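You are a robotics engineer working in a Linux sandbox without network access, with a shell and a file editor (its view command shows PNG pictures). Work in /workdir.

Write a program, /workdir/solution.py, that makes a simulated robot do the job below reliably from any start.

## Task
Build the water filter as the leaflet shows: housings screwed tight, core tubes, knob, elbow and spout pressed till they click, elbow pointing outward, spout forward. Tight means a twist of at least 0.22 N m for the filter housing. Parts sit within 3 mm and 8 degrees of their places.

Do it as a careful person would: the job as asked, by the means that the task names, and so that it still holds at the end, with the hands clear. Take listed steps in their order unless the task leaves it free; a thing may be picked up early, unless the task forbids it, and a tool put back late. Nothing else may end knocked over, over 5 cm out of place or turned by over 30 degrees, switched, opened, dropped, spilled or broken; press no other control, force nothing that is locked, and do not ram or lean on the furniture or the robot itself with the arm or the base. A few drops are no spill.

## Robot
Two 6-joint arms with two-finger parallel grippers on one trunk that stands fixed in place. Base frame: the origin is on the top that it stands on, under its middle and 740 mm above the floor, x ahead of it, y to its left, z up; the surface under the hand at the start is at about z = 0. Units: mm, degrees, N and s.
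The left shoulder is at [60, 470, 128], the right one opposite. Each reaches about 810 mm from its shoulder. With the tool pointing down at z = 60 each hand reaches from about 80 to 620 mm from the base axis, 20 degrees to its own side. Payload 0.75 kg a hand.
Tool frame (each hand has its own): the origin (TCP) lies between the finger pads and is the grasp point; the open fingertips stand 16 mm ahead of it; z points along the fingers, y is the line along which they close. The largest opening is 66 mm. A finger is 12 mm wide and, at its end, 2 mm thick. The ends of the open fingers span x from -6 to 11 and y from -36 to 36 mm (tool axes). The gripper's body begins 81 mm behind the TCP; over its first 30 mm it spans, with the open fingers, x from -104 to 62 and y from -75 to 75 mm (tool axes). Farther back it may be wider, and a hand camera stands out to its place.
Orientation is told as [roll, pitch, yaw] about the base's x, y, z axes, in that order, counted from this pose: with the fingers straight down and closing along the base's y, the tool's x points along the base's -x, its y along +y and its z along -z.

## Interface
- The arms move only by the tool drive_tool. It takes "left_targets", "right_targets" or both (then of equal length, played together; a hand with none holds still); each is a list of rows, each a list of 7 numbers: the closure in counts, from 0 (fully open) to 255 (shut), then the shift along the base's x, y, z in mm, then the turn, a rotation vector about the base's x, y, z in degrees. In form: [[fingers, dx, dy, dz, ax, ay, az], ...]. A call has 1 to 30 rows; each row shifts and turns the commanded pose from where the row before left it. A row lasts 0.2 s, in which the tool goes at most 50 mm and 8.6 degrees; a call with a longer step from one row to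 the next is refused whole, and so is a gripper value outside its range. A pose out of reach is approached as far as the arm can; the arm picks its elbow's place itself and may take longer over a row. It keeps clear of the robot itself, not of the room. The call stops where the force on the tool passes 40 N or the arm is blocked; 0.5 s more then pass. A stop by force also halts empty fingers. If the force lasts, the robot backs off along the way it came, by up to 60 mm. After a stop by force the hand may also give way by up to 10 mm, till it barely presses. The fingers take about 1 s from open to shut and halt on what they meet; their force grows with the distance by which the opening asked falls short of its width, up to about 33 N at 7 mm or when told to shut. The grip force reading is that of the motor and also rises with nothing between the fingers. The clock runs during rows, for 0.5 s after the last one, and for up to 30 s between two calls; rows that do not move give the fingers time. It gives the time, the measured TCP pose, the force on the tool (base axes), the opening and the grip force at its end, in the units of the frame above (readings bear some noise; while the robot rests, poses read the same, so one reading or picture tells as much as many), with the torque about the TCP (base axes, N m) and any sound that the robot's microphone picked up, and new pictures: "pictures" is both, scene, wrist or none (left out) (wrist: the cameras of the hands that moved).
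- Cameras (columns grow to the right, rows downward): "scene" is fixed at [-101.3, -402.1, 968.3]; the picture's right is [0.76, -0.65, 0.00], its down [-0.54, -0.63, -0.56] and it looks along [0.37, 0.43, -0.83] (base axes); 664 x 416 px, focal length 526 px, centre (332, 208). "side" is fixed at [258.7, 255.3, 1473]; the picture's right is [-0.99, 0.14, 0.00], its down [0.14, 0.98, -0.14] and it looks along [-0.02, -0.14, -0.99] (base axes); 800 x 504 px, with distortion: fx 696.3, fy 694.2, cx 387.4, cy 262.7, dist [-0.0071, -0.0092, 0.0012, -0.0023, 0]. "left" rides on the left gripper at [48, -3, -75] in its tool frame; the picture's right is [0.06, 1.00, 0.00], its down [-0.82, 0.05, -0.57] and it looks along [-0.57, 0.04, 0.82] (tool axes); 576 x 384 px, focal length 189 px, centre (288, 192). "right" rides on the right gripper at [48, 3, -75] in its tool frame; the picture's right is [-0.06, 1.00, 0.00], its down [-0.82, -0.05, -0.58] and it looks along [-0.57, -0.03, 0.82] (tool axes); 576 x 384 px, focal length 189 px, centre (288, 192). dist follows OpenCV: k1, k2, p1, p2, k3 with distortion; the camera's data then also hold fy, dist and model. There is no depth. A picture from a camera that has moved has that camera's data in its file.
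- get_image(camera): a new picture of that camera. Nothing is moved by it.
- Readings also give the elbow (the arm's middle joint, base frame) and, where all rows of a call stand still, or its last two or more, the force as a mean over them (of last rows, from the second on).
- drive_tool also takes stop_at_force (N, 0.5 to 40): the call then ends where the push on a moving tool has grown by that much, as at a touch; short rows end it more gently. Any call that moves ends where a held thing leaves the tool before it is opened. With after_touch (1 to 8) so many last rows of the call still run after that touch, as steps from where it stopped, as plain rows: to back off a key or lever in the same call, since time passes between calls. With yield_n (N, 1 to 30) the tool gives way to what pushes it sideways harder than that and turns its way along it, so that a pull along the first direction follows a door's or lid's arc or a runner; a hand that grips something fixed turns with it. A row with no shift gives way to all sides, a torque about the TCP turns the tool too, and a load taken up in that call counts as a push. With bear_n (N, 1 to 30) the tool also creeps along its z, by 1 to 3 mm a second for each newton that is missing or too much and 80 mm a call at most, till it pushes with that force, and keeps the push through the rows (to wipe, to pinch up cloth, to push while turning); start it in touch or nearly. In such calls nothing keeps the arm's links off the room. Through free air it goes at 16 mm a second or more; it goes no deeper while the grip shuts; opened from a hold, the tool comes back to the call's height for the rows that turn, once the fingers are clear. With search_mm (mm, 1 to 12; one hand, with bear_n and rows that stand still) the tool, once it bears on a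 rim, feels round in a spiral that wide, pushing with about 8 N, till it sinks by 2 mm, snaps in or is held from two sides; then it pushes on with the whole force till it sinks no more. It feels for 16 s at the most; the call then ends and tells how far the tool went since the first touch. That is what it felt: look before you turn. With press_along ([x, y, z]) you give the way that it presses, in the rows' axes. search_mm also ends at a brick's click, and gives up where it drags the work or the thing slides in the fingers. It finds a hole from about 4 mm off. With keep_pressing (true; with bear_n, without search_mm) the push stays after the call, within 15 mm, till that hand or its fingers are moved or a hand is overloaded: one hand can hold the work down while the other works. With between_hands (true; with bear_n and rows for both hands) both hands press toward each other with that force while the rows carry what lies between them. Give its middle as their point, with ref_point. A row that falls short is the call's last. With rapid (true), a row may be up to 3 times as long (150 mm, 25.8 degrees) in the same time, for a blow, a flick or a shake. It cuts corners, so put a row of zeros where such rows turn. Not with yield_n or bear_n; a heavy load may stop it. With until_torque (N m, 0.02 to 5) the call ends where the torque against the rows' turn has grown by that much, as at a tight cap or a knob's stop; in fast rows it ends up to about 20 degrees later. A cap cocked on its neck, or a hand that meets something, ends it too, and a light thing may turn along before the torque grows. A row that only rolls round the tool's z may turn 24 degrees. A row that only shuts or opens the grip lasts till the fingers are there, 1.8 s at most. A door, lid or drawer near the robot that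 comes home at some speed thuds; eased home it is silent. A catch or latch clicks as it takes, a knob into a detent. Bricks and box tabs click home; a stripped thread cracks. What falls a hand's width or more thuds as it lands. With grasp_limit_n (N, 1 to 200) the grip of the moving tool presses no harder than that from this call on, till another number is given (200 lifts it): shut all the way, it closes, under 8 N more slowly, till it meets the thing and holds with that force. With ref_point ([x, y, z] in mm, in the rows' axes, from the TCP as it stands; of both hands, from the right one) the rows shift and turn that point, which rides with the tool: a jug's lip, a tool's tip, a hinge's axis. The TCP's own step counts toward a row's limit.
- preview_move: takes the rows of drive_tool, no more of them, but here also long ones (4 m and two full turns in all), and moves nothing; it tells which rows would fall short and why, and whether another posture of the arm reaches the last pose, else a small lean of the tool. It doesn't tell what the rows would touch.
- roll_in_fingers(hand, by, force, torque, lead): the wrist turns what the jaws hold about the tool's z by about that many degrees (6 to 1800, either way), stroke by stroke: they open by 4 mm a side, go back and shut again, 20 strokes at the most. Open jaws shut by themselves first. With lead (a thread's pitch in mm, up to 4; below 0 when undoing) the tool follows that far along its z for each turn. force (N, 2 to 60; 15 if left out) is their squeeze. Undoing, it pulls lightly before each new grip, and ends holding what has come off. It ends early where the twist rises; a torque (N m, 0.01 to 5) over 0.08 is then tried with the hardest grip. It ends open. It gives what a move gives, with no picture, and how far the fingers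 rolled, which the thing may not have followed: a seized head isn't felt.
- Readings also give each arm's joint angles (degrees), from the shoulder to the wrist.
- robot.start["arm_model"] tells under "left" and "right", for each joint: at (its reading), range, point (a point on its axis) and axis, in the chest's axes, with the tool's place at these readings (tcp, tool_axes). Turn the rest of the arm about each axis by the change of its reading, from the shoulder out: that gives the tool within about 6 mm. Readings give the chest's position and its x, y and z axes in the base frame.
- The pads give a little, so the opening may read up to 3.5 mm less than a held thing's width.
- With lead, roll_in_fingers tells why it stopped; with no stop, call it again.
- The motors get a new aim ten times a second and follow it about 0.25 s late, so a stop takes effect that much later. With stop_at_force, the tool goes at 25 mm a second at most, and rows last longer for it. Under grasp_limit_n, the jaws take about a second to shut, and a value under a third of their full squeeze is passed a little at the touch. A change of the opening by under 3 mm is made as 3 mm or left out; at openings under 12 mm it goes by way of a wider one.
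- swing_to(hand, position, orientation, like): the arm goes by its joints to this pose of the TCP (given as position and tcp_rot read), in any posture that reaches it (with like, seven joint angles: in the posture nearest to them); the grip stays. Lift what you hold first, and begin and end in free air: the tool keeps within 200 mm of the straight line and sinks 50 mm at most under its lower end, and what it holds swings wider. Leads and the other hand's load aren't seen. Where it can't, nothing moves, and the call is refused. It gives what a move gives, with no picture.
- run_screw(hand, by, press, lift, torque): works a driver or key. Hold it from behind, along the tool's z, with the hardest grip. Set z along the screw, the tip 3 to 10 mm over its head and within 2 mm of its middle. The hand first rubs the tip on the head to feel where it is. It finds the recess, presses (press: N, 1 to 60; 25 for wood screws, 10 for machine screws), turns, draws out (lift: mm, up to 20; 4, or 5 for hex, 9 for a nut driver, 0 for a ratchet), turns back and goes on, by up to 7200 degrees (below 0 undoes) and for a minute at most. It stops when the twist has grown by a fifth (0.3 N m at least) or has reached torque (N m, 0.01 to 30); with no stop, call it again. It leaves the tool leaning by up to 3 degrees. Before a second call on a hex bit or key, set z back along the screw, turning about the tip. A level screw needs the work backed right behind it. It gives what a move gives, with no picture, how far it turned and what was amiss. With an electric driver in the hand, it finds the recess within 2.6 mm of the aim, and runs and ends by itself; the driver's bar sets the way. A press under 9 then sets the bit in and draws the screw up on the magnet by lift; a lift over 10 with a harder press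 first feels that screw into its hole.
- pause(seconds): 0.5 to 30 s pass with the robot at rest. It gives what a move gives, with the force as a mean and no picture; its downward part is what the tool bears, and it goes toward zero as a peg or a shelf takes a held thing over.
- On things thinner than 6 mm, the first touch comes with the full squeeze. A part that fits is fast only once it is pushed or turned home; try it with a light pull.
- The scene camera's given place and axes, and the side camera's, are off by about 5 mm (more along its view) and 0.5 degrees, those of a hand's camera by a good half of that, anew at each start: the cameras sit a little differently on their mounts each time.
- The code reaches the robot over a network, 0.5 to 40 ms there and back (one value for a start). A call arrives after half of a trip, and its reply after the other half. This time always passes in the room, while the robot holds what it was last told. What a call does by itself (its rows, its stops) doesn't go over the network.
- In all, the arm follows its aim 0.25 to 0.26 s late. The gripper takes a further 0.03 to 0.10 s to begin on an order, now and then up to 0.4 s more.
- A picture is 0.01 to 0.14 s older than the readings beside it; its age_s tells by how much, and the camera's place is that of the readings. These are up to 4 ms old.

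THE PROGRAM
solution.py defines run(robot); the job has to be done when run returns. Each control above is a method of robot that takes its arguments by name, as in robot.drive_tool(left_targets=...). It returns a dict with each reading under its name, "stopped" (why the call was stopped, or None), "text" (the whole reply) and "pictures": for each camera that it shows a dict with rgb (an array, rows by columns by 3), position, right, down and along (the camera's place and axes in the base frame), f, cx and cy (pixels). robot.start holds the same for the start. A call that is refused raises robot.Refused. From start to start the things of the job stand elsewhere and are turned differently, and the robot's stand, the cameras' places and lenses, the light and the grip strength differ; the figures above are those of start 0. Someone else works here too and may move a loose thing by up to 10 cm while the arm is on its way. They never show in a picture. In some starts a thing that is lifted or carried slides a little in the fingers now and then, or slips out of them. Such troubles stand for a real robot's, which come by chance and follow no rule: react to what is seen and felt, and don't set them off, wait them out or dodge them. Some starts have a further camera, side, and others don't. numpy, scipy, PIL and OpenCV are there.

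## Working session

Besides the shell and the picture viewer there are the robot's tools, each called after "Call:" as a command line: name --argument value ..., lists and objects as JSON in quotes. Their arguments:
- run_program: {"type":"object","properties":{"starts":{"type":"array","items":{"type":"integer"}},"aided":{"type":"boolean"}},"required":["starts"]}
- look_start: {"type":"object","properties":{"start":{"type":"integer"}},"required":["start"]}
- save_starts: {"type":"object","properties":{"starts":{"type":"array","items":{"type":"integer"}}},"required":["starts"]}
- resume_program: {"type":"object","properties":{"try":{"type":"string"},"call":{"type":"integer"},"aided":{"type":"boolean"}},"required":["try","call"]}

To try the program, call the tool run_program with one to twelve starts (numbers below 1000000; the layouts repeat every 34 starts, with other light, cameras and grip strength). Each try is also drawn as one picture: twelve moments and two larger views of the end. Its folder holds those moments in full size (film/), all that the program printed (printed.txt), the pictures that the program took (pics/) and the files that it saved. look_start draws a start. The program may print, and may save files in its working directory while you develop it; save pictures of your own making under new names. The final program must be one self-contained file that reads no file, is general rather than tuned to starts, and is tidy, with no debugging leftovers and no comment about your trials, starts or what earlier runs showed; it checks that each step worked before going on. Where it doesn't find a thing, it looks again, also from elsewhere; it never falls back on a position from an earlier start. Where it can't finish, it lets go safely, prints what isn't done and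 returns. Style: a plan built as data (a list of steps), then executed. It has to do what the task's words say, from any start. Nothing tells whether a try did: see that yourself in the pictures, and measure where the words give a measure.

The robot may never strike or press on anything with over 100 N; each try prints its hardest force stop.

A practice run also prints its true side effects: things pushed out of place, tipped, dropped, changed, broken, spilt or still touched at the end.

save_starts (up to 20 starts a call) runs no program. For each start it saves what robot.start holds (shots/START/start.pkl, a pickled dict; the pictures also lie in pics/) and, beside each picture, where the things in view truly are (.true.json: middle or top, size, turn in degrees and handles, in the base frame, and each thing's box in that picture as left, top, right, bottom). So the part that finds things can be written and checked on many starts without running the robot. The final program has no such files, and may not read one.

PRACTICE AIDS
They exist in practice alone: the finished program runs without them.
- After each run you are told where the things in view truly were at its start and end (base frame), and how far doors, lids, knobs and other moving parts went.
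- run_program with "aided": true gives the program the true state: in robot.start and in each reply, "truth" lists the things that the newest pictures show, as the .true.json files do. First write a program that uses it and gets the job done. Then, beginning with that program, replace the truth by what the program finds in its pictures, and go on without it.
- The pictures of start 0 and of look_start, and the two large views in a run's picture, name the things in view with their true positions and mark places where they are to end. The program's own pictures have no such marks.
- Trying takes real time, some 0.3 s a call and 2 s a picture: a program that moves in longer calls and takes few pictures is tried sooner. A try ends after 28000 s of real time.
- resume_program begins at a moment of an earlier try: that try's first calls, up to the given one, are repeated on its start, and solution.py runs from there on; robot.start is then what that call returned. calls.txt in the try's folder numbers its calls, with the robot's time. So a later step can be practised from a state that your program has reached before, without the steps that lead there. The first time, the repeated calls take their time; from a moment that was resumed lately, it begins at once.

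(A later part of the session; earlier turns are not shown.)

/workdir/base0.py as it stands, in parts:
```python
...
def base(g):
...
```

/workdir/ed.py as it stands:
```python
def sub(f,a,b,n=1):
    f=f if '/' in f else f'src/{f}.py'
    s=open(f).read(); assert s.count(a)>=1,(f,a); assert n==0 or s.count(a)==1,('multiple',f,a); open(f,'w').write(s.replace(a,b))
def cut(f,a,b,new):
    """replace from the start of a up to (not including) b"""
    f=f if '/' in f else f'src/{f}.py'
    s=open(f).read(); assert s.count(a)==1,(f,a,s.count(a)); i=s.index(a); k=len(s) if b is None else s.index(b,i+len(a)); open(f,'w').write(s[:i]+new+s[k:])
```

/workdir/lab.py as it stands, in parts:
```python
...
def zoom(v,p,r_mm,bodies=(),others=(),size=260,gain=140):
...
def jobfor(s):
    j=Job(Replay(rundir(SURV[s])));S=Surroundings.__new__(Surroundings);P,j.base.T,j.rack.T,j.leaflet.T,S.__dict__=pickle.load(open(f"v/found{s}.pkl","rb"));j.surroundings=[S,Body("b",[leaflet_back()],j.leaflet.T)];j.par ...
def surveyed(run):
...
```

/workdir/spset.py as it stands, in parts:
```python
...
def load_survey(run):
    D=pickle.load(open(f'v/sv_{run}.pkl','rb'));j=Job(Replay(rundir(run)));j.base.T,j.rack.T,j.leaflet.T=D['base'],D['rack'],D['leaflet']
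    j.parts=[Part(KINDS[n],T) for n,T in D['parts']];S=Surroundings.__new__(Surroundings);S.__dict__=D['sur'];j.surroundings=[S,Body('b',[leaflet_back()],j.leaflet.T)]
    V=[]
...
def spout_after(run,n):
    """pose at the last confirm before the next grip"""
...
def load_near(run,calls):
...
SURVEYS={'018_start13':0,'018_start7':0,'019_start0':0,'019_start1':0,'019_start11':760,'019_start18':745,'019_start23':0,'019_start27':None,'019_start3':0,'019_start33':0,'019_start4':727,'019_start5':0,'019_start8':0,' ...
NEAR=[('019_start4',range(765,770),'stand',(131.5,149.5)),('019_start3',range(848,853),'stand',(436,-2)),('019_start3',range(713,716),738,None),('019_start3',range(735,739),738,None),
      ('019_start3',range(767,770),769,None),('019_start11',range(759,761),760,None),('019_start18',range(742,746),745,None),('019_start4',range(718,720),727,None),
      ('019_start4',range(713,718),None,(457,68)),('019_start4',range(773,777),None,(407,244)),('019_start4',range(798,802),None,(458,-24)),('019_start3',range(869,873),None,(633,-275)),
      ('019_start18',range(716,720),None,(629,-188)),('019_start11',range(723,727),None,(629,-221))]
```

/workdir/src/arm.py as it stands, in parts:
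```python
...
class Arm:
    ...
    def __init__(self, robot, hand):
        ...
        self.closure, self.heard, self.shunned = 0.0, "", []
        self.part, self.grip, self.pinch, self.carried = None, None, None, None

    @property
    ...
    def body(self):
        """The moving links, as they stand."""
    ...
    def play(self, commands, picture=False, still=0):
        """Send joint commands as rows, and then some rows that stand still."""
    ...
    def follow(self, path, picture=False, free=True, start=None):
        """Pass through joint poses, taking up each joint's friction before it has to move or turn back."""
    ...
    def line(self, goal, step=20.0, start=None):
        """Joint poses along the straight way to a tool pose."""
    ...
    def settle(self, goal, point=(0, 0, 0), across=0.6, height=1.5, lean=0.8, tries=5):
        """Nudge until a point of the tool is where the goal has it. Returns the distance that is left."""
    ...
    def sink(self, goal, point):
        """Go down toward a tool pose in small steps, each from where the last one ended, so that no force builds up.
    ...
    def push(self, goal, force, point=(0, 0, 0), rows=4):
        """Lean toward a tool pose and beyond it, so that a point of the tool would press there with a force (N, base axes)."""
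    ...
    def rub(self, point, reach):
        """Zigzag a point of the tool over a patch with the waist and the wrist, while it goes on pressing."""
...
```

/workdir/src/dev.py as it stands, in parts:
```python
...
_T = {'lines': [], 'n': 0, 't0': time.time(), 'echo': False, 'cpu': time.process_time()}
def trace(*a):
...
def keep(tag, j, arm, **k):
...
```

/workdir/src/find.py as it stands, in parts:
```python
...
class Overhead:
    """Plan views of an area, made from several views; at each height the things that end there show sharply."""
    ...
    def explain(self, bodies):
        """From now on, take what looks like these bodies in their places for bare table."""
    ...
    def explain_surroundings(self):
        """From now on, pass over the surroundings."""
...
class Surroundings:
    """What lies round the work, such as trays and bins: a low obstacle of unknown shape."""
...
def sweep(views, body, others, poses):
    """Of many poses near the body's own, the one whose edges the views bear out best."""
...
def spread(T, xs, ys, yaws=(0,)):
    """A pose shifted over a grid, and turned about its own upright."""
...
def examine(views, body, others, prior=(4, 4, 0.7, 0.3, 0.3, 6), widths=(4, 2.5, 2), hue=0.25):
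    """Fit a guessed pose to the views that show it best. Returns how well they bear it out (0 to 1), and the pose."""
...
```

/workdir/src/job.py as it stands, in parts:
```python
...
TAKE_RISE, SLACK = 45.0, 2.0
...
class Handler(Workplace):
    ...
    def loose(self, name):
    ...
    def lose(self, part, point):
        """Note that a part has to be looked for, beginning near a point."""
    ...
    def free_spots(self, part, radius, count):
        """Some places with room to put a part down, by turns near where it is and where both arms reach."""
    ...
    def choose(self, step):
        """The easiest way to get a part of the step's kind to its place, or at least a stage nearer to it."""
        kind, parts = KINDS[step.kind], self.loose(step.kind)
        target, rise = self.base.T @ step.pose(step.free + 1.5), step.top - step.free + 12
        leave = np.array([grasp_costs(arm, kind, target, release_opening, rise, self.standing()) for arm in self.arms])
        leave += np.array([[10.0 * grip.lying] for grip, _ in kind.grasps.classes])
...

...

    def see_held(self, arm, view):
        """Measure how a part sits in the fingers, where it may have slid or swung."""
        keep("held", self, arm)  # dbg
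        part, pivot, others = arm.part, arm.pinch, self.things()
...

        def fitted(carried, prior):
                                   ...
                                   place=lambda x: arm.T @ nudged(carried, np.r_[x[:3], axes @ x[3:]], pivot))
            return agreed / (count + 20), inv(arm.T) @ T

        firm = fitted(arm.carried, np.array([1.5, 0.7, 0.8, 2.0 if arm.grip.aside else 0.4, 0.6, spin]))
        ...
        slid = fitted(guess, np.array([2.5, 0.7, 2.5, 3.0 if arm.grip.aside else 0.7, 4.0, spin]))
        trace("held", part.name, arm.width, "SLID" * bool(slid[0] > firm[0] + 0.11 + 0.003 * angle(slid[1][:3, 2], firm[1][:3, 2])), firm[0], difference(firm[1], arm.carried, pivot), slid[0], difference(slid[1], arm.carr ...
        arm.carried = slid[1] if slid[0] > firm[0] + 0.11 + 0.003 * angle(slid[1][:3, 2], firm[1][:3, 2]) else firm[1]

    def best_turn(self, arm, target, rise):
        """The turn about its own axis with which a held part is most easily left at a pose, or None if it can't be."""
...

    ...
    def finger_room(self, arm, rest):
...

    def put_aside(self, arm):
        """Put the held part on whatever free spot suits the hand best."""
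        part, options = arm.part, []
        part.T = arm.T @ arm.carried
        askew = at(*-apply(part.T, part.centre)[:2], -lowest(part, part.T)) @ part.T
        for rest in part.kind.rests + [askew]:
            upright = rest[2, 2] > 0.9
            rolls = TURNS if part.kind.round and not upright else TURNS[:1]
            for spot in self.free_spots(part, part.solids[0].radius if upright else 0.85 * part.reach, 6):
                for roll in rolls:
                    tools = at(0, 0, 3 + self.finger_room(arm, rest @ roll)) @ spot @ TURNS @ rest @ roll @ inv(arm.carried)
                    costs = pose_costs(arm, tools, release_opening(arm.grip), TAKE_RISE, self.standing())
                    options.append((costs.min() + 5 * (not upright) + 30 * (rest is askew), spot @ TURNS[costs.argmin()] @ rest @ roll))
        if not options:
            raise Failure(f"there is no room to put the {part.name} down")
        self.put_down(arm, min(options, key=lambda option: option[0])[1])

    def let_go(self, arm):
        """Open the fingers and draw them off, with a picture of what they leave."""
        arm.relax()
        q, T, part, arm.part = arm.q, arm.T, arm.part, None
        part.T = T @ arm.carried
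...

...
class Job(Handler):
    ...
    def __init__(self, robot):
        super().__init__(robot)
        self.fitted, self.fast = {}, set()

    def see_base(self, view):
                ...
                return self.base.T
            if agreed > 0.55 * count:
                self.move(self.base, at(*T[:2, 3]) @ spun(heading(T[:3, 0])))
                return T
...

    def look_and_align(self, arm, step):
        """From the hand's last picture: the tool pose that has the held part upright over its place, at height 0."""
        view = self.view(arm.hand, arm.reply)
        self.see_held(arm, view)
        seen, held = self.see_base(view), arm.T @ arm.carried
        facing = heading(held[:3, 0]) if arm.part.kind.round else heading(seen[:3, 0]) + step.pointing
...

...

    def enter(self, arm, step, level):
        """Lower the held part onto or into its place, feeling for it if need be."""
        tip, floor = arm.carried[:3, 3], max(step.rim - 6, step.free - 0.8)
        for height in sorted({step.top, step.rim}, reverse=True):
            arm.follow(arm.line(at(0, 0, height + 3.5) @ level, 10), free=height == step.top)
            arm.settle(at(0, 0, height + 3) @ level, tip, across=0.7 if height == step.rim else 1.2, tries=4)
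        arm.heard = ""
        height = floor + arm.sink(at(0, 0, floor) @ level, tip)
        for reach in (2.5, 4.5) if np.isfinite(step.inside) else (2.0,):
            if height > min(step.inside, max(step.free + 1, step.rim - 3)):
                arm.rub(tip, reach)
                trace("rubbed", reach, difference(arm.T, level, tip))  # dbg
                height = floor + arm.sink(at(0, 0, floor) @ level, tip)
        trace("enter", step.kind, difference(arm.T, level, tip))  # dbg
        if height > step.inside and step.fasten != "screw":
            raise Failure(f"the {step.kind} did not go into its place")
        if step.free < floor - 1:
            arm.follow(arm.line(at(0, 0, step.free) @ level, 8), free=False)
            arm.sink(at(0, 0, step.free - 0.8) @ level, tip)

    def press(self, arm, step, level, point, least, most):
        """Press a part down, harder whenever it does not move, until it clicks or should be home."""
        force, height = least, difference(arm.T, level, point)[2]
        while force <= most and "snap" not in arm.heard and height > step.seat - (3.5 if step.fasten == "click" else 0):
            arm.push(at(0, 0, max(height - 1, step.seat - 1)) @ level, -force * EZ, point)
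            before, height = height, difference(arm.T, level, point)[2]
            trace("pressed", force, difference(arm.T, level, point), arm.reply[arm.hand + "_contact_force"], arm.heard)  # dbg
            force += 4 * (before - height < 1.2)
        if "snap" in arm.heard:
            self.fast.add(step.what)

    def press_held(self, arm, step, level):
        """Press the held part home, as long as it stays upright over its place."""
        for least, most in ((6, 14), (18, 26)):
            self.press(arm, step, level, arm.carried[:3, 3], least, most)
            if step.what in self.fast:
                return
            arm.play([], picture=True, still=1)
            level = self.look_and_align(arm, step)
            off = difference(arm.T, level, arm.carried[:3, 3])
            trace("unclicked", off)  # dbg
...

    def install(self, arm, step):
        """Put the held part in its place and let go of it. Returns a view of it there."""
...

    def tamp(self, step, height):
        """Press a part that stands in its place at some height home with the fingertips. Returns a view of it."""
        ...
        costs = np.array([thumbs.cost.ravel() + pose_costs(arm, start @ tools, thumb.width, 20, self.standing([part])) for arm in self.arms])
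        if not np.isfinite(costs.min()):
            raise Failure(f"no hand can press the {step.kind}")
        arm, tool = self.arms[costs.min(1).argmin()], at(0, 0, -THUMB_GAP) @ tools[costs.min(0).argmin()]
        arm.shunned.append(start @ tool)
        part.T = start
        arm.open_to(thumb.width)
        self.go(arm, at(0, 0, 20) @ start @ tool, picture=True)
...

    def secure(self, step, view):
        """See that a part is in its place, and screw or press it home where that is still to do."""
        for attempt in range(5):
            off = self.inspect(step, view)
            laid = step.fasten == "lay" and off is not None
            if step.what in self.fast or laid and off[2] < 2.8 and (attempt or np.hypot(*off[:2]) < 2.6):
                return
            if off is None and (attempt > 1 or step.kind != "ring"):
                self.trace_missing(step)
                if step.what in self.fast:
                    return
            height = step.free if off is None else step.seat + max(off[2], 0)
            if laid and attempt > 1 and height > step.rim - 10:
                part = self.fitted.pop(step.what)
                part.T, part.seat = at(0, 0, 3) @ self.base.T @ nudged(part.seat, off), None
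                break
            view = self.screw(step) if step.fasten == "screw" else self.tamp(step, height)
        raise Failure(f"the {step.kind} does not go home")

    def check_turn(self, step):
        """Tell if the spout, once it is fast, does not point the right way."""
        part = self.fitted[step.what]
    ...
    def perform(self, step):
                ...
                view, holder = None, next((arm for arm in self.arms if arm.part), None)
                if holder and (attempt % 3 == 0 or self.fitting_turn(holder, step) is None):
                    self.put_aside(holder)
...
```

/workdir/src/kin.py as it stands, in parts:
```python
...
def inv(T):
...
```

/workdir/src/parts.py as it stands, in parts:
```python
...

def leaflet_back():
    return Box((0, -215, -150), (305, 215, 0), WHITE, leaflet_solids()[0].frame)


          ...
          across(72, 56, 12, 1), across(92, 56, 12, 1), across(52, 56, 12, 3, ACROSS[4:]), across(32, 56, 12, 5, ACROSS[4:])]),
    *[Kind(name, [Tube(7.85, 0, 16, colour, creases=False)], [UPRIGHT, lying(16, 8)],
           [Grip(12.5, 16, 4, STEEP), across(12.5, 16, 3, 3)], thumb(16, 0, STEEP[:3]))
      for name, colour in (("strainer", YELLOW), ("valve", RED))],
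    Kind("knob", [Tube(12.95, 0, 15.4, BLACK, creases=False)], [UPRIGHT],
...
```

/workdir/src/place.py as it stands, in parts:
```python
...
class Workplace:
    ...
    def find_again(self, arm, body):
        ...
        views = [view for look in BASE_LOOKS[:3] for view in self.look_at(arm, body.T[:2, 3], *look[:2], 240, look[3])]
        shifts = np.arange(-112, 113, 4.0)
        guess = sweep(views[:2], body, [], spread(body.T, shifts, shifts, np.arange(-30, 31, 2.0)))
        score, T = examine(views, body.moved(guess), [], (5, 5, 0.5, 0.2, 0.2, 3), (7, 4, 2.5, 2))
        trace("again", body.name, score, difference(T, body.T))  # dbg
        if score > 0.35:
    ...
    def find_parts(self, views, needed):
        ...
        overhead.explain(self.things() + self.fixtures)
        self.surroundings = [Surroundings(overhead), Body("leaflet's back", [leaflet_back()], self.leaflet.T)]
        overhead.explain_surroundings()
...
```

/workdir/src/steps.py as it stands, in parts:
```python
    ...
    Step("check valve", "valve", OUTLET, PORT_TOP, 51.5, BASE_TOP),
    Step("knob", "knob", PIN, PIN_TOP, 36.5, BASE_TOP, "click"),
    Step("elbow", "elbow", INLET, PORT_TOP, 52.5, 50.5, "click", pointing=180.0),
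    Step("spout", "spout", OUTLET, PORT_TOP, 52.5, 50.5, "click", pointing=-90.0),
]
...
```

```bash
cd /workdir && cp -r src old/src_019b && python - <<'E'
from ed import *
# models
sub('parts','''    *[Kind(name, [Tube(7.85, 0, 16, colour, creases=False)], [UPRIGHT, lying(16, 8)],''','''    *[Kind(name, [Tube(radius, 0, 16, colour, creases=False)], [UPRIGHT, lying(16, 8)],''')
sub('parts','''for name, colour in (("strainer", YELLOW), ("valve", RED))],''','''for name, radius, colour in (("strainer", 7.5, YELLOW), ("valve", 7.85, RED))],''')
sub('steps','PIN, PIN_TOP, 36.5, BASE_TOP','PIN, PIN_TOP, 32.5, BASE_TOP')
sub('steps','PORT_TOP, 52.5, 50.5, "click", pointing=180.0','PORT_TOP, 51.5, 49.5, "click", pointing=180.0')
sub('steps','PORT_TOP, 52.5, 50.5, "click", pointing=-90.0','PORT_TOP, 51.5, 49.5, "click", pointing=-90.0')
# held
cut('job','    def see_held(self, arm, view):','        keep("held"','''    def see_held(self, arm, view, pressed=False):
        """Measure how a part sits in the fingers, where it may have slid or swung, all the more if it was pressed."""
''')
sub('job','''            return agreed / (count + 20), inv(arm.T) @ T
''','''            return agreed / (count + 20), inv(arm.T) @ T, count
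''')
cut('job','        trace("held", part.name','    def best_turn','''        doubt = 0.03 if pressed else 0.09 + 4.5 / (firm[2] + 20) + 0.003 * angle(slid[1][:3, 2], firm[1][:3, 2])
        trace("held", part.name, arm.width, "SLID" * bool(slid[0] > firm[0] + doubt), firm[0], difference(firm[1], arm.carried, pivot), slid[0], difference(slid[1], arm.carried, pivot))  # dbg
        arm.sureness, arm.carried, _ = slid if slid[0] > firm[0] + doubt else firm

''')
sub('arm','''        self.part, self.grip, self.pinch, self.carried = None, None, None, None
''','''        self.part, self.grip, self.pinch, self.carried, self.sureness = None, None, None, None, 0.0
''')
sub('job','''    def look_and_align(self, arm, step):''','''    def look_and_align(self, arm, step, pressed=False):''')
sub('job','''        self.see_held(arm, view)
        seen, held''','''        self.see_held(arm, view, pressed)
        seen, held''')
# entering and pressing
cut('job','    def enter(self, arm, step, level):','    def install(','''    def enter(self, arm, step, level):
        """Lower the held part onto or into its place, feeling for it if need be."""
        tip, floor = arm.carried[:3, 3], max(step.rim - 6.5, step.free - 0.8)
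        for height in sorted({step.top, step.rim}, reverse=True):
            arm.follow(arm.line(at(0, 0, height + 3.5) @ level, 10), free=height == step.top)
            arm.settle(at(0, 0, height + 3) @ level, tip, across=0.7 if height == step.rim else 1.2, tries=4)
        arm.heard = ""
        height = floor + arm.sink(at(0, 0, floor) @ level, tip)
        caught = min(step.inside, max(step.free + 1, step.rim - 3))
        rubs = [(2.5, floor + 1.3 if step.fasten == "click" else caught), (4.5, caught)] if np.isfinite(step.inside) else [(2.0, caught)]
        for reach, above in rubs:
            if height > above:
                arm.rub(tip, reach)
                trace("rubbed", reach, difference(arm.T, level, tip))  # dbg
                height = floor + arm.sink(at(0, 0, floor) @ level, tip)
        trace("enter", step.kind, difference(arm.T, level, tip))  # dbg
        if height > step.inside and step.fasten != "screw":
            raise Failure(f"the {step.kind} did not go into its place")
        if step.free < floor - 1:
            arm.follow(arm.line(at(0, 0, step.free) @ level, 8), free=False)
            arm.sink(at(0, 0, step.free - 0.8) @ level, tip)

    def press(self, arm, step, level, point, least, most):
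        """Press a part down, harder whenever it does not move, until it clicks or should be home. Returns its height."""
        force, height = least, difference(arm.T, level, point)[2]
        while force <= most and "snap" not in arm.heard and height > step.seat - (3.5 if step.fasten == "click" else 0):
            arm.push(at(0, 0, max(height - 1, step.seat - 1)) @ level, -force * EZ, point)
            before, height = height, difference(arm.T, level, point)[2]
            trace("pressed", force, difference(arm.T, level, point), arm.reply[arm.hand + "_contact_force"], arm.heard)  # dbg
            force += 4 * (before - height < 1.2)
        if "snap" in arm.heard:
            self.fast.add(step.what)
        return height

    def press_held(self, arm, step, level):
        """Press the held part home, ever harder, as long as it stays upright over its place."""
        for least, most in ((6, 6), (10, 14), (18, 26)):
            height = self.press(arm, step, level, arm.carried[:3, 3], least, most)
            if step.what in self.fast:
                return
            if most > 6 or height > step.free + 1:
                arm.play([], picture=True, still=1)
                level = self.look_and_align(arm, step, pressed=True)
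                off = difference(arm.T, level, arm.carried[:3, 3])
                trace("unclicked", off)  # dbg
                if np.hypot(*off[:2]) > 2.5 or np.hypot(*off[3:5]) > 7 or off[2] > step.rim - 2:
                    raise Failure(f"the {step.kind} does not go on straight")
        if off[2] > step.free + 2.5:
            raise Failure(f"the {step.kind} does not go on")

''')
sub('job','''                if holder and (attempt % 3 == 0 or self.fitting_turn(holder, step) is None):''','''                if holder and (attempt % 2 == 0 or holder.sureness < 0.18 or self.fitting_turn(holder, step) is None):''')
# putting aside
cut('job','    def put_aside(self, arm):','    def let_go(','''    def put_aside(self, arm):
        """Put the held part on whatever free spot suits the hand best; askew, if it can't be put as it rests."""
        part, options = arm.part, []
        part.T = arm.T @ arm.carried
        askew = [part.T] + [hand_pose((0, 0, 0), 0, tilt) @ arm.carried for tilt in (0, -30, 30)]
        rests = [(5 * (rest[2, 2] < 0.9), rest) for rest in part.kind.rests]
        rests += [(30 + 2 * apply(T, part.centre)[2] - 2 * lowest(part, T), at(*-apply(T, part.centre)[:2], -lowest(part, T)) @ T) for T in askew]
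        for price, rest in rests:
            rolls = TURNS if part.kind.round and price == 5 else TURNS[:1]
            for spot, roll in itertools.product(self.free_spots(part, part.reach if price else part.solids[0].radius, 6), rolls):
                tools = at(0, 0, 3 + self.finger_room(arm, rest @ roll)) @ spot @ TURNS @ rest @ roll @ inv(arm.carried)
                costs = pose_costs(arm, tools, release_opening(arm.grip), TAKE_RISE, self.standing())
                options.append((costs.min() + price, price, spot @ TURNS[costs.argmin()] @ rest @ roll))
        if not options:
            raise Failure(f"there is no room to put the {part.name} down")
        _, price, rest = min(options, key=lambda option: option[0])
        self.put_down(arm, rest)
        if price > 5 and part in self.parts:
            self.lose(part, apply(rest, part.centre))

''')
sub('job','self.free_spots(part, part.reach if price else part.solids[0].radius, 6)','self.free_spots(part, 0.85 * part.reach if price else part.solids[0].radius, 6)')
# base
sub('job','''            if agreed > 0.55 * count:
''','''            if agreed > (0.4 if wide and np.linalg.norm(difference(T, self.base.T)[:3]) < 5 else 0.55) * count:
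''')
sub('place','''        shifts = np.arange(-112, 113, 4.0)
        guess = sweep(views[:2], body, [], spread(body.T, shifts, shifts, np.arange(-30, 31, 2.0)))
        score, T = examine(views, body.moved(guess), [], (5, 5, 0.5, 0.2, 0.2, 3), (7, 4, 2.5, 2))
''','''        shifts, seated = np.arange(-112, 113, 4.0), [part for part in self.parts if part.seat is not None and body is self.base]
        guess = sweep(views[:2], body, seated, spread(body.T, shifts, shifts, np.arange(-30, 31, 2.0)))
        seated = [part.moved(guess @ part.seat) for part in seated]
        score, T = examine(views, body.moved(guess), seated, (5, 5, 0.5, 0.2, 0.2, 3), (7, 4, 2.5, 2))
''')
# wall
sub('parts','''def leaflet_back():
    return Box((0, -215, -150), (305, 215, 0), WHITE, leaflet_solids()[0].frame)
''','''def behind_leaflet(T):
    """The room under a leaflet that stands at a pose, and the wall that it stands before."""
    return [Body("leaflet's back", [Box((0, -215, -150), (305, 215, 0), WHITE, leaflet_solids()[0].frame)], T),
            Body("wall", [Box((215, -900, 0), (400, 900, 900), WHITE)], at(*T[:2, 3]))]
''')
sub('place','''[Surroundings(overhead), Body("leaflet's back", [leaflet_back()], self.leaflet.T)]''','''[Surroundings(overhead), *behind_leaflet(self.leaflet.T)]''')
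sub('./spset.py',"j.surroundings=[S,Body('b',[leaflet_back()],j.leaflet.T)]","j.surroundings=[S,*behind_leaflet(j.leaflet.T)]")
sub('./lab.py','''j.surroundings=[S,Body("b",[leaflet_back()],j.leaflet.T)]''',"j.surroundings=[S,*behind_leaflet(j.leaflet.T)]")
# tamping
sub('job','''        kind, parts = KINDS[step.kind], self.loose(step.kind)
''','''        kind, parts = KINDS[step.kind], self.loose(step.kind)
        parts = [part for part in parts if self.level(apply(part.T, part.centre)) == BASE_TOP] or parts
''')
cut('job','    def tamp(self, step, height):','        if not np.isfinite(costs.min()):','''    def tamp(self, step, height, tilt):
        """Press a part that stands in its place at some height home with the fingertips: across the way
        that they were set before, and one on the side that is tilted up. Returns a view of it."""
        part = self.fitted[step.what]
        thumb, thumbs = part.kind.thumb, Grasps(part.kind, [part.kind.thumb])
        tools, start = thumbs.tools.reshape(-1, 4, 4), self.base.T @ step.pose(height)
        spans = (step.pose(0) @ tools)[:, :3, 1]
        price = thumbs.cost.ravel() + 0.4 * np.abs(spans @ tilt) + sum(8 * (spans @ span) ** 4 for span in self.spans[-3:])
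        costs = np.array([price + pose_costs(arm, start @ tools, thumb.width, 20, self.standing([part])) for arm in self.arms])
''')
sub('job','''        arm.shunned.append(start @ tool)
        part.T = start
''','''        self.spans.append(spans[costs.min(0).argmin()])
        part.T = start
''')
sub('job','''        self.fitted, self.fast = {}, set()
''','''        self.fitted, self.fast, self.spans = {}, set(), []
''')
cut('job','    def secure(self, step, view):','    def check_turn(','''    def secure(self, step, view):
        """See that a part is in its place, and screw or press it home where that is still to do."""
        soft, self.spans = step.kind == "ring", []
        for attempt in range(6):
            off = self.inspect(step, view)
            laid = step.fasten == "lay" and off is not None
            if step.what in self.fast or laid and off[2] < 2.8 + 2 * (attempt and not soft) and (attempt or np.hypot(*off[:2]) < 2.6):
                return
            if off is None and (attempt > 1 or not soft):
                self.trace_missing(step)
                if step.what in self.fast:
                    return
            height = step.free if off is None else step.seat + max(off[2], 0)
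            if laid and attempt > (3 if soft else 1) and height > step.rim - 10:
                part = self.fitted.pop(step.what)
                part.T, part.seat = at(0, 0, 3) @ self.base.T @ nudged(part.seat, off), None
                break
            view = self.screw(step) if step.fasten == "screw" else self.tamp(step, height, np.zeros(3) if off is None else off[3:])
        raise Failure(f"the {step.kind} does not go home")

''')
E
python build.py && grep -n "hand_pose" -A6 src/kin.py | head -30; cat build.py
```

```text
2412 lines
77:def hand_pose(p, azimuth=0.0, tilt=0.0, spin=0.0):
78-    """A tool pose: fingers down, then leant by tilt so that they point toward the azimuth."""
79-    return pose(turn(EZ, azimuth) @ turn(EY, -tilt) @ TOOL_DOWN @ turn(EZ, spin), p)
80-
81-
82-class Kinematics:
83-    """Closed-form model of one arm. Joint angles are in degrees, with the right arm's signs."""
"""python build.py [extra modules] : dev build;  python build.py final : tidy build"""
import sys,os,re
CORE=[m for m in 'head kin shapes parts view arm plan sight find place job steps'.split() if os.path.exists(f'src/{m}.py')]
def source(extra=(),final=False):
    mods=CORE+([] if final else ['dev'])+list(extra)
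    txt=''.join(open(m if m.endswith('.py') else f'src/{m}.py').read() for m in mods)
    if final: txt=''.join(l for l in txt.splitlines(True) if not l.rstrip().endswith('# dbg'))
    return txt
if __name__=='__main__':
    final=sys.argv[1:]==['final']
    txt=source([] if final else sys.argv[1:],final); compile(txt,'solution.py','exec')
    open('solution.py','w').write(txt); print(len(txt.splitlines()),'lines')
```

```bash
cd /workdir && cat > t60.py <<'E'
"""spout finder on the recorded episodes: t60.py near|survey [k mod n]"""
exec(open('lab.py').read());exec(open('spset.py').read())
kind=KINDS['spout'];k,n=(int(sys.argv[2]),int(sys.argv[3])) if len(sys.argv)>2 else (0,1)
def show(p,T):
    if T is None: return ''
    return f"err {np.linalg.norm(apply(p.T,p.centre)-apply(T,p.centre)):.1f} ax {angle(p.T[:3,2],T[:3,2]):.0f} x {angle(p.T[:3,0],T[:3,0]):.0f}"
if sys.argv[1]=='near':
    for run,calls,tr,pt in NEAR[k::n]:
        j,V=load_near(run,calls);T=spout_after(run,tr) if isinstance(tr,int) else None
        point=np.array(pt,float) if pt else apply(T,Part(kind).centre)[:2]
        print('##',run,calls,tr,point)
        for m in range(2,len(V)+1):
            t=time.time();o=Overhead(V[:m],(point-200,point+200));o.explain(j.things()+j.fixtures)
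            P=j.discover(o,kind,1,0.2,fallen=True);j.parts=[p for p in j.parts if p not in P]
            print('  ',m,_T['lines'][-1].split('spout')[1][:130],*[(p.T[:3,3].round(1),round(p.T[2,2],2),show(p,T)) for p in P],f'{time.time()-t:.0f}s',flush=True)
else:
    for run,tr in list(SURVEYS.items())[k::n]:
        j,V=load_survey(run);T=None if tr is None else spout_after(run,tr);j.parts=[p for p in j.parts if p.name!='spout']
        t=time.time();o=Overhead(V);o.explain([j.base,j.rack,j.leaflet]+j.fixtures);o.explain_surroundings();o.explain(j.parts)
        P=j.discover(o,kind,1,0.2)
        print(run,_T['lines'][-1].split('spout')[1][:150],*[show(p,T) for p in P],None if T is None else apply(T,Part(kind).centre).round(),f'{time.time()-t:.0f}s',flush=True)
E
(timeout 550 python t60.py near 0 2 > v/o1.txt 2>&1 & timeout 550 python t60.py near 1 2 > v/o2.txt 2>&1; wait); cat v/o1.txt v/o2.txt
```

```text
## 019_start4 range(765, 770) stand [131.5 149.5]
   2  [(0.32, 164, 94, 91), (0.32, 129, 177, 89), (0.26, 209, 206, 91)] [0.32 0.32 0.31 0.28 0.26 0.26 0.18 0.16] (array([169.9,  70.6,  -0.7]), np.float64(1.0), '') 2s
   3  [(0.38, 166, 97, 85), (0.29, 58, 125, 7), (0.28, 167, 33, 88), (0.23, -73, 56, 92)] [0.38 0.29 0.29 0.28 0.26 0.23 0.19 0.19] (array([211. , 125.1,   6.8]), np.float64(0.73), '') 2s
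   4  [(0.35, 167, 13, 86), (0.27, 129, 178, 94), (0.21, 169, 77, 91)] [0.35 0.27 0.25 0.25 0.21 0.18 0.18 0.17] (array([205.4,   0. ,   0.8]), np.float64(0.85), '') 3s
   5  [(0.35, 129, 177, 86), (0.28, 166, 106, 93), (0.22, 166, 32, 90)] [0.35 0.28 0.26 0.25 0.22 0.16 0.16 0.16] (array([138.4, 149.2,  -4. ]), np.float64(0.99), '') 3s
## 019_start3 range(713, 716) 738 [450.42  21.73]
   2  [(0.62, 452, 22, 1)] [0.62 0.51 0.3  0.27 0.2  0.18 0.18 0.17] (array([421.6, -66.2,  15.3]), np.float64(-0.1), 'err 11.7 ax 4 x 23') 3s
## 019_start3 range(767, 770) 769 [257.31 250.21]
   2  [(0.7, 257, 248, 15)] [0.7  0.68 0.45 0.14 0.13 0.13 0.13 0.13] (array([202.6, 172.2,  28.7]), np.float64(-0.14), 'err 5.0 ax 1 x 20') 1s
## 019_start18 range(742, 746) 745 [560.95 419.76]
   2  [(0.43, 559, 422, 11), (0.33, 605, 552, 95), (0.29, 481, 324, 102), (0.25, 549, 359, 7)] [0.43 0.33 0.29 0.29 0.28 0.28 0.25 0.25 (array([520.4, 337.8,  29.6]), np.float64(-0.14), 'err 3.8 ax 3 x 18') 2s
   3  [(0.51, 562, 417, 6), (0.37, 536, 345, 93), (0.22, 603, 550, 95)] [0.51 0.48 0.37 0.34 0.24 0.22 0.22 0.19] (array([519.3, 337.3,  34.9]), np.float64(-0.31), 'err 3.4 ax 13 x 4') 3s
   4  [(0.62, 561, 420, 10), (0.25, 497, 357, 104), (0.22, 603, 550, 95)] [0.62 0.4  0.25 0.23 0.22 0.22 0.21 0.2 ] (array([521.1, 336.4,  31. ]), np.float64(-0.25), 'err 2.5 ax 9 x 7') 3s
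## 019_start4 range(713, 718) None [457.  68.]
   2  [(0.52, 452, 47, 91), (0.25, 447, 186, 37)] [0.52 0.25 0.24 0.2  0.17 0.17 0.15 0.15] (array([496.8,  24.9,  10.7]), np.float64(0.78), '') 2s
   3  [(0.25, 371, -129, 91)] [0.25 0.17 0.15 0.13 0.12 0.11 0.11 0.1 ] (array([ 351.6, -127.1,   -1.6]), np.float64(1.0), '') 2s
   4  [(0.28, 457, 82, 89), (0.25, 371, -129, 91), (0.23, 416, 264, 100)] [0.28 0.27 0.25 0.23 0.22 0.19 0.17 0.15] (array([496. , 106.1,   6.7]), np.float64(0.78), '') 3s
   5  [(0.25, 458, 85, 90), (0.25, 371, -129, 91)] [0.25 0.25 0.21 0.18 0.17 0.15 0.15 0.14] (array([496.7, 106.3,   5.9]), np.float64(0.79), '') 4s
## 019_start4 range(798, 802) None [458. -24.]
   2  [] [0.1  0.07 0.06 0.04 0.04 0.03 0.03 0.02] 1s
   3  [(0.22, 442, 242, 97)] [0.22 0.21 0.18 0.18 0.17 0.16 0.16 0.15] (array([433.3, 183.2,  23.1]), np.float64(0.74), '') 2s
   4  [(0.34, 459, 212, 19), (0.22, 442, 242, 97)] [0.34 0.22 0.21 0.18 0.18 0.17 0.16 0.16] (array([479.7, 128.1,  58.2]), np.float64(-0.52), '') 2s
## 019_start18 range(716, 720) None [ 629. -188.]
   2  [(0.42, 634, -365, 6), (0.33, 662, -268, 90), (0.29, 631, -257, 7)] [0.42 0.4  0.33 0.32 0.29 0.14 0.13 0.13] (array([ 616.6, -272.4,    9.9]), np.float64(-0.03), '') 2s
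   3  [(0.44, 631, -343, 8), (0.35, 664, -268, 88), (0.22, 453, 10, 93)] [0.44 0.42 0.35 0.3  0.22 0.14 0.14 0.14] (array([ 612.6, -251.2,   16.9]), np.float64(-0.07), '') 2s
   4  [(0.44, 631, -343, 8), (0.35, 664, -268, 88), (0.22, 453, 10, 93)] [0.44 0.42 0.35 0.3  0.22 0.16 0.14 0.14] (array([ 612.6, -251.2,   16.9]), np.float64(-0.07), '') 2s
## 019_start3 range(848, 853) stand [436.  -2.]
   2  [(0.32, 507, -75, 85), (0.31, 478, -13, 23)] [0.32 0.31 0.28 0.22 0.21 0.21 0.18 0.18] (array([ 535.2, -131.1,   13.8]), np.float64(0.77), '') 2s
   3  [(0.51, 367, 212, 7), (0.38, 515, 36, 14), (0.22, 448, 19, 90), (0.21, 467, 210, 8), (0.21, 466, 237, 103)] [0.51 0.41 0.38 0.29  (array([274.9, 196.2,  18.6]), np.float64(-0.07), '') 3s
   4  [(0.51, 367, 212, 7), (0.34, 491, -10, 10), (0.23, 456, 205, 9), (0.21, 466, 237, 103)] [0.51 0.41 0.38 0.34 0.3  0.25 0.23 0.21] (array([274.9, 196.2,  18.6]), np.float64(-0.07), '') 3s
   5  [(0.51, 367, 212, 7), (0.39, 436, 210, 11), (0.24, 488, -19, 3), (0.21, 466, 237, 103)] [0.51 0.41 0.39 0.38 0.32 0.24 0.23 0.21] (array([274.9, 196.2,  18.6]), np.float64(-0.07), '') 3s
## 019_start3 range(735, 739) 738 [450.42  21.73]
   2  [(0.32, 401, -134, 6), (0.21, 463, 41, 92)] [0.32 0.29 0.21 0.2  0.17 0.17 0.16 0.14] (array([ 412.2, -227.3,   19.8]), np.float64(-0.14), 'err 164.0 ax 50 x 128') 2s
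   3  [] [0.11 0.1  0.1  0.1  0.09 0.09 0.09 0.09] 1s
   4  [(0.43, 512, -118, 101)] [0.43 0.24 0.14 0.12 0.1  0.1  0.1  0.1 ] (array([ 543.2, -105.5,   13.2]), np.float64(0.92), 'err 176.5 ax 107 x 130') 2s
## 019_start11 range(759, 761) 760 [443.16 269.74]
   2  [(0.69, 444, 269, 10)] [0.69 0.66 0.15 0.15 0.13 0.13 0.11 0.1 ] (array([448. , 175.3,  19.2]), np.float64(-0.01), 'err 2.0 ax 12 x 32') 2s
## 019_start4 range(718, 720) 727 [569.59 395.96]
   2  [(0.56, 562, 396, 11), (0.31, 593, 553, 92), (0.23, 548, 466, 100)] [0.56 0.5  0.46 0.31 0.27 0.23 0.16 0.16] (array([471.7, 376.6,  33.4]), np.float64(-0.17), 'err 10.1 ax 2 x 9') 2s
## 019_start4 range(773, 777) None [407. 244.]
   2  [(0.34, 449, 191, 21), (0.23, 431, 231, 100), (0.2, 450, 117, 8)] [0.34 0.31 0.23 0.22 0.2  0.2  0.2  0.19] (array([454.7, 116.8,  79.6]), np.float64(-0.62), '') 2s
   3  [(0.39, 449, 191, 19)] [0.39 0.24 0.19 0.19 0.17 0.17 0.17 0.17] (array([455. , 117. ,  77.6]), np.float64(-0.6), '') 2s
   4  [(0.31, 463, 210, 93), (0.22, 483, 239, 9)] [0.31 0.25 0.22 0.21 0.2  0.16 0.16 0.15] (array([478.8, 239.8,   4.7]), np.float64(0.95), '') 3s
## 019_start3 range(869, 873) None [ 633. -275.]
   2  [(0.46, 629, -263, 13), (0.34, 621, -336, 24), (0.3, 638, -290, 92), (0.23, 543, -369, 92)] [0.46 0.41 0.34 0.33 0.3  0.23 0.18 0 (array([ 614.2, -356. ,   12.2]), np.float64(0.02), '') 2s
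   3  [(0.59, 446, -64, 92), (0.46, 629, -263, 13), (0.3, 638, -290, 92), (0.28, 628, -390, 10), (0.22, 489, 223, 99)] [0.59 0.52 0.46  (array([449. , -86.3,   0.2]), np.float64(1.0), '') 2s
   4  [(0.59, 446, -64, 92), (0.5, 631, -262, 6), (0.28, 628, -390, 10), (0.22, 489, 223, 99)] [0.59 0.52 0.5  0.43 0.28 0.23 0.22 0.22 (array([449. , -86.3,   0.2]), np.float64(1.0), '') 2s
## 019_start11 range(723, 727) None [ 629. -221.]
   2  [(0.26, 628, -398, 10), (0.24, 588, -200, 74)] [0.26 0.24 0.24 0.23 0.21 0.19 0.17 0.16] (array([ 703.4, -454.3,   18.8]), np.float64(-0.09), '') 2s
   3  [(0.4, 623, -258, 45), (0.24, 588, -200, 74), (0.21, 467, 291, 103)] [0.4  0.26 0.24 0.23 0.21 0.21 0.2  0.19] (array([ 627.1, -168.9,   15.1]), np.float64(0.36), '') 2s
   4  [(0.3, 624, -461, 18), (0.29, 594, -202, 89), (0.21, 467, 291, 103)] [0.3  0.29 0.29 0.24 0.21 0.2  0.19 0.19] (array([ 612.3, -368.8,    3.2]), np.float64(0.07), '') 3s
```

```bash
cd /workdir && cat > t61.py <<'E'
"""zooms on the spout in near episodes: t61.py idx ..."""
exec(open('lab.py').read());exec(open('spset.py').read())
kind=KINDS['spout'];ims=[]
for k in map(int,sys.argv[1:]):
    run,calls,tr,pt=NEAR[k];j,V=load_near(run,calls);T=spout_after(run,tr) if isinstance(tr,int) else at(*pt,0)
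    p=apply(T,(10,0,55))
    row=[zoom(v,p,95,size=300) for v in V[:5]];ims+=row+[0*row[0]]*(5-len(row))
cv2.imwrite('v/a.png',np.vstack([np.hstack(ims[i:i+5]) for i in range(0,len(ims),5)]))
E
timeout 500 python t61.py 0 1 3 6
```

```text
(no output)
```

View /workdir/v/a.png

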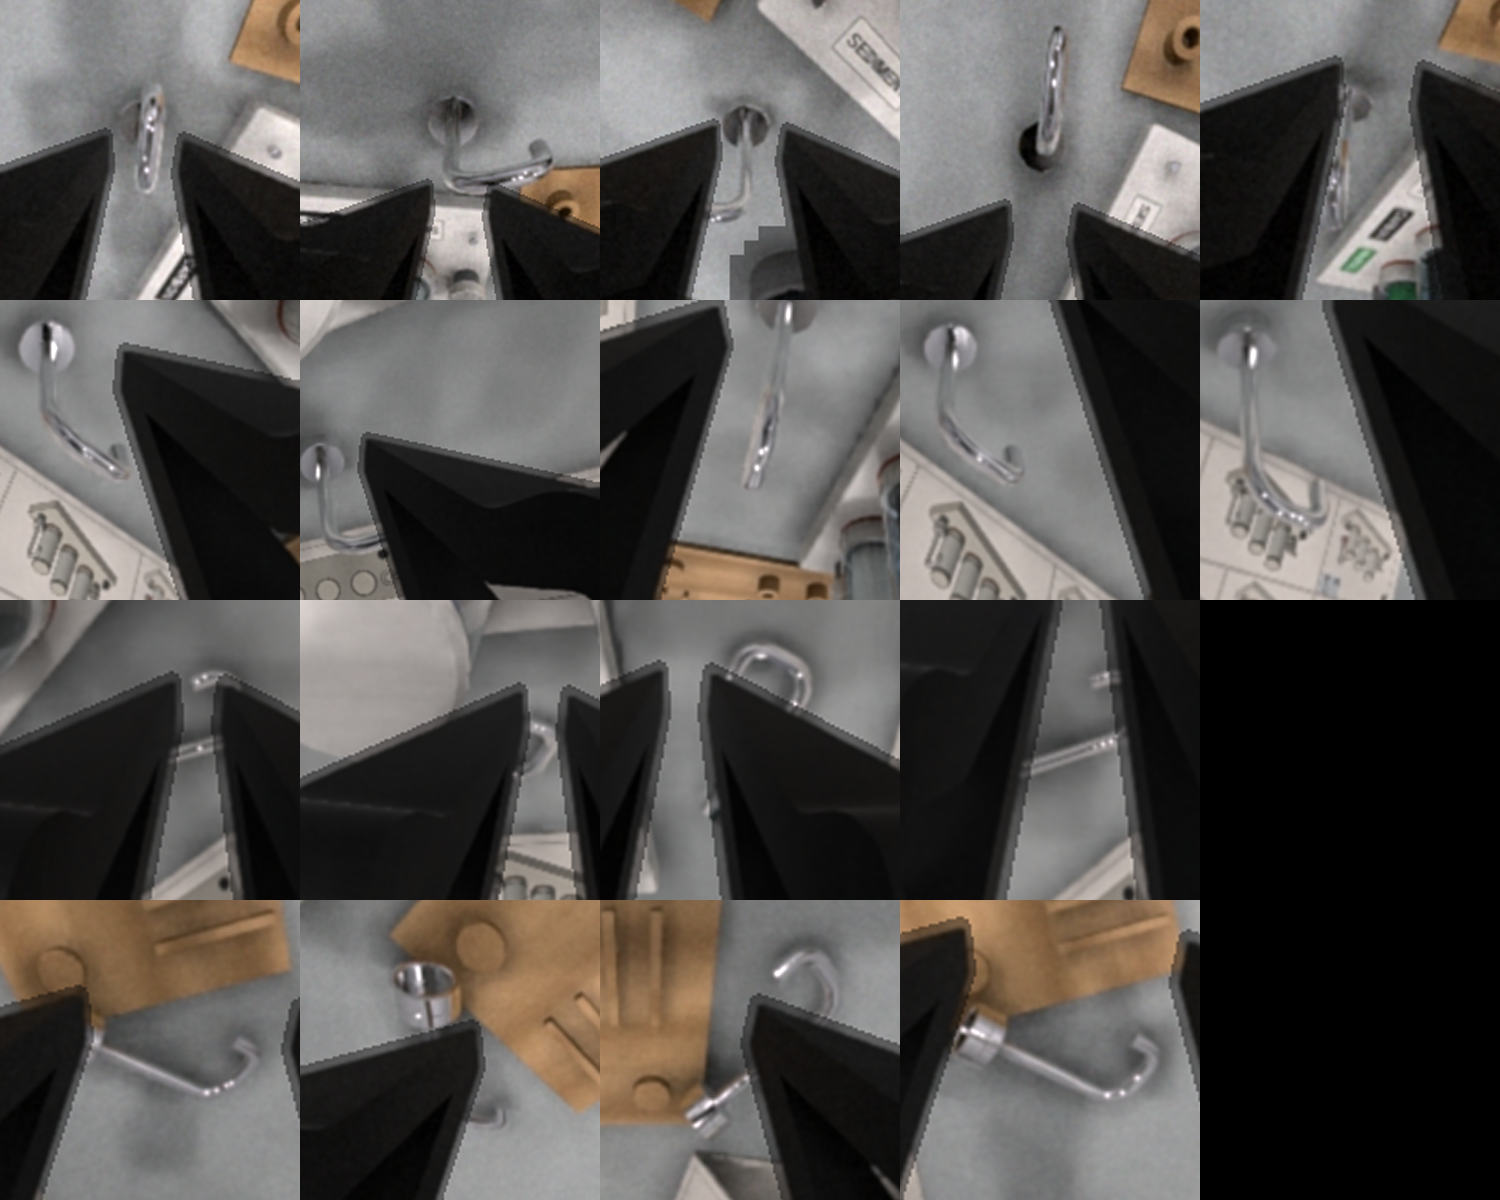

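```bash
cd /workdir && cat truth.py | head -40; ls shots | tr '\n' ' '; python - <<'E'
exec(open('lab.py').read())
for s in range(34):
    if not os.path.exists(f'shots/{s}'): continue
    t=things(s)
    if s==0: print(t if not isinstance(t,dict) else list(t.items())[:3])
    break
E
```

```text
import json,glob,sys,pickle
def things(s):
    out={}
    for f in sorted(glob.glob(f'shots/{s}/pics/*.true.json')):
        d=json.load(open(f))
        for t in d['things']:
            k=(t['name'],tuple(t['centre']))
            out.setdefault(k,t)
    return sorted(out.values(),key=lambda t:(t['name'],t['centre']))
if __name__=='__main__':
    for s in sys.argv[1:]:
        d=pickle.load(open(f'shots/{s}/start.pkl','rb'))
        P=d['pictures'];print('==',s,list(P),d['left_position'],d['right_position'],P['scene']['position'],P['scene']['f'])
        for t in things(s):
            print('  ',{k:v for k,v in t.items() if k!='box'})
0 1 10 11 12 13 14 15 16 17 18 19 2 20 21 22 23 24 25 26 27 28 29 3 30 31 32 33 4 5 6 7 8 9 [{'name': 'black cartridge', 'centre': [478.0, -140.0, 35.0], 'size': [37.0, 37.0, 70.0], 'yaw': 0.0, 'tilt': 0, 'foot_top_z': [0.0, 70.0], 'box': [56, 182, 84, 191]}, {'name': 'check valve', 'centre': [485.0, -49.0, 9.0], 'size': [16.0, 16.0, 18.0], 'yaw': 33.0, 'tilt': 0, 'foot_top_z': [0.0, 18.0]}, {'name': 'core tube', 'centre': [205.0, 269.0, 62.0], 'size': [10.0, 10.0, 108.0], 'yaw': -80.0, 'tilt': 0, 'foot_top_z': [8.0, 116.0]}, {'name': 'core tube', 'centre': [260.0, 279.0, 62.0], 'size': [10.0, 10.0, 108.0], 'yaw': -80.0, 'tilt': 0, 'foot_top_z': [8.0, 116.0], 'box': [289, 41, 301, 61]}, {'name': 'filter base', 'centre': [308.0, 10.0, 29.0], 'size': [330.0, 125.0, 58.0], 'yaw': -90.0, 'tilt': 0, 'foot_top_z': [0.0, 58.0], 'box': [0, 40, 229, 141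]}, {'name': 'filter housing', 'centre': [71.0, -149.0, 28.0], 'size': [57.0, 57.0, 116.0], 'yaw': -92.0, 'tilt': 90, 'foot_top_z': [0.0, 57.0]}, {'name': 'filter housing', 'centre': [376.0, -306.0, 28.0], 'size': [57.0, 57.0, 116.0], 'yaw': -26.0, 'tilt': 90, 'foot_top_z': [0.0, 57.0]}, {'name': 'green cartridge', 'centre': [189.0, -149.0, 35.0], 'size': [37.0, 37.0, 70.0], 'yaw': 152.0, 'tilt': 0, 'foot_top_z': [0.0, 70.0]}, {'name': 'inlet strainer', 'centre': [451.0, -393.0, 9.0], 'size': [16.0, 16.0, 18.0], 'yaw': -61.0, 'tilt': 0, 'foot_top_z': [0.0, 18.0]}, {'name': 'seal ring', 'centre': [205.0, 358.0, 19.0], 'size': [58.0, 58.0, 5.0], 'yaw': -80.0, 'tilt': 0, 'foot_top_z': [16.0, 21.0], 'box': [336, 0, 386, 32]}, {'name': 'seal ring', 'centre': [298.0, 375.0, 19.0], 'size': [58.0, 58.0, 5.0], 'yaw': -80.0, 'tilt': 0, 'foot_top_z': [16.0, 21.0], 'box': [338, 66, 380, 112]}, {'name': 'seal ring', 'centre': [392.0, 391.0, 19.0], 'size': [58.0, 58.0, 5.0], 'yaw': -80.0, 'tilt': 0, 'foot_top_z': [16.0, 21.0], 'box': [340, 135, 375, 167]}, {'name': 'top disc', 'centre': [150.0, -1.0, 8.0], 'size': [42.0, 42.0, 16.0], 'yaw': 37.0, 'tilt': 0, 'foot_top_z': [0.0, 16.0]}, {'name': 'top disc', 'centre': [431.0, -78.0, 8.0], 'size': [42.0, 42.0, 16.0], 'yaw': -8.0, 'tilt': 0, 'foot_top_z': [0.0, 16.0], 'box': [85, 158, 112, 179]}, {'name': 'top disc', 'centre': [440.0, 6.0, 8.0], 'size': [42.0, 42.0, 16.0], 'yaw': 3.0, 'tilt': 0, 'foot_top_z': [0.0, 16.0], 'box': [133, 163, 154, 172]}, {'name': 'white cartridge', 'centre': [268.0, -252.0, 35.0], 'size': [37.0, 37.0, 70.0], 'yaw': 70.0, 'tilt': 0, 'foot_top_z': [0.0, 70.0]}]
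```

```bash
cd /workdir && (timeout 550 python t60.py survey 0 2 > v/o1.txt 2>&1 & timeout 550 python t60.py survey 1 2 > v/o2.txt 2>&1; wait); cat v/o1.txt v/o2.txt
```

```text
018_start13  [(0.57, 411, 196, 7), (0.29, 596, -221, 89), (0.21, 632, -279, 96)] [0.57 0.29 0.29 0.21 0.17 0.16 0.16 0.15] err 2.0 ax 3 x 3 [411. 194.   6.] 5s
019_start0  [(0.69, 438, 294, 15), (0.21, 415, 288, 104)] [0.69 0.21 0.2  0.2  0.2  0.19 0.18 0.17] err 3.0 ax 3 x 5 [438. 297.  14.] 3s
019_start11  [(0.43, 445, 259, 6), (0.27, 513, -187, 92), (0.22, 357, 624, 5), (0.21, 416, -193, 89), (0.21, 439, 628, -3)] [0.43 0.37 0.27 0.22 0.21 0.21 0.2  0. err 11.0 ax 3 x 4 [443. 270.   8.] 5s
019_start23  [(0.54, 437, 368, 7), (0.26, 574, -256, 92), (0.25, 631, -286, 9)] [0.54 0.26 0.25 0.19 0.19 0.17 0.17 0.16] err 5.3 ax 2 x 7 [436. 373.   8.] 5s
019_start3  [(0.83, 450, 21, 8), (0.27, 504, 250, 104)] [0.83 0.27 0.19 0.19 0.16 0.16 0.15 0.13] err 2.4 ax 1 x 5 [449.  23.   6.] 3s
019_start4  [(0.41, 561, 389, 3), (0.32, 566, 525, 93), (0.25, 451, -278, 92), (0.24, 461, 217, 91)] [0.41 0.32 0.25 0.24 0.21 0.2  0.17 0.16] err 10.9 ax 3 x 20 [570. 396.   5.] 5s
019_start8  [(0.7, 330, 591, 8)] [0.7  0.15 0.13 0.12 0.12 0.11 0.11 0.11] err 2.0 ax 2 x 10 [332. 590.   8.] 3s
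018_start7  [(0.58, 119, 621, 5), (0.38, 568, -400, 90), (0.34, 450, -430, 92), (0.3, 504, -378, 10), (0.26, 120, 691, 7)] [0.58 0.38 0.34 0.3  0.26 0.25 0.24 0. err 10.1 ax 1 x 2 [110. 624.   6.] 5s
019_start1  [(0.5, 528, 367, 9), (0.34, 610, 560, 91), (0.34, 682, 647, 86), (0.29, 564, -317, 90), (0.21, 312, -237, 96)] [0.5  0.34 0.34 0.29 0.21 0.19 0.17 0. err 7.7 ax 5 x 5 [532. 373.   6.] 5s
019_start18  [(0.4, 556, 414, 10), (0.27, 490, 323, 98), (0.25, 586, -286, 90), (0.24, 631, -190, 95), (0.21, 311, 623, 4)] [0.4  0.27 0.26 0.25 0.25 0.24 0.24 0. err 8.1 ax 3 x 4 [561. 420.   8.] 5s
019_start27  [(0.45, 576, 327, 8), (0.39, 627, -259, 87), (0.29, 5, -126, 90), (0.26, 590, -241, 10), (0.22, 703, -233, 92)] [0.45 0.39 0.29 0.26 0.22 0.18 0.18 0  None 5s
019_start33  [(0.4, 630, -251, 97), (0.38, 503, 204, 12), (0.23, 594, -314, 9), (0.2, 486, 206, 101)] [0.4  0.38 0.26 0.23 0.22 0.2  0.2  0.19] err 485.4 ax 101 x 171 [514. 212.  14.] 5s
019_start5  [(0.47, 141, 289, 8), (0.37, 676, 585, 4), (0.33, 603, -237, 6), (0.3, 633, 511, 95), (0.29, 178, 364, 9)] [0.47 0.37 0.33 0.3  0.29 0.29 0.28 0.25] err 6.0 ax 6 x 8 [142. 295.   9.] 5s
019_start9  [(0.64, 497, 398, 6)] [0.64 0.2  0.19 0.19 0.16 0.16 0.14 0.14] err 3.2 ax 1 x 8 [499. 399.   8.] 3s
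```

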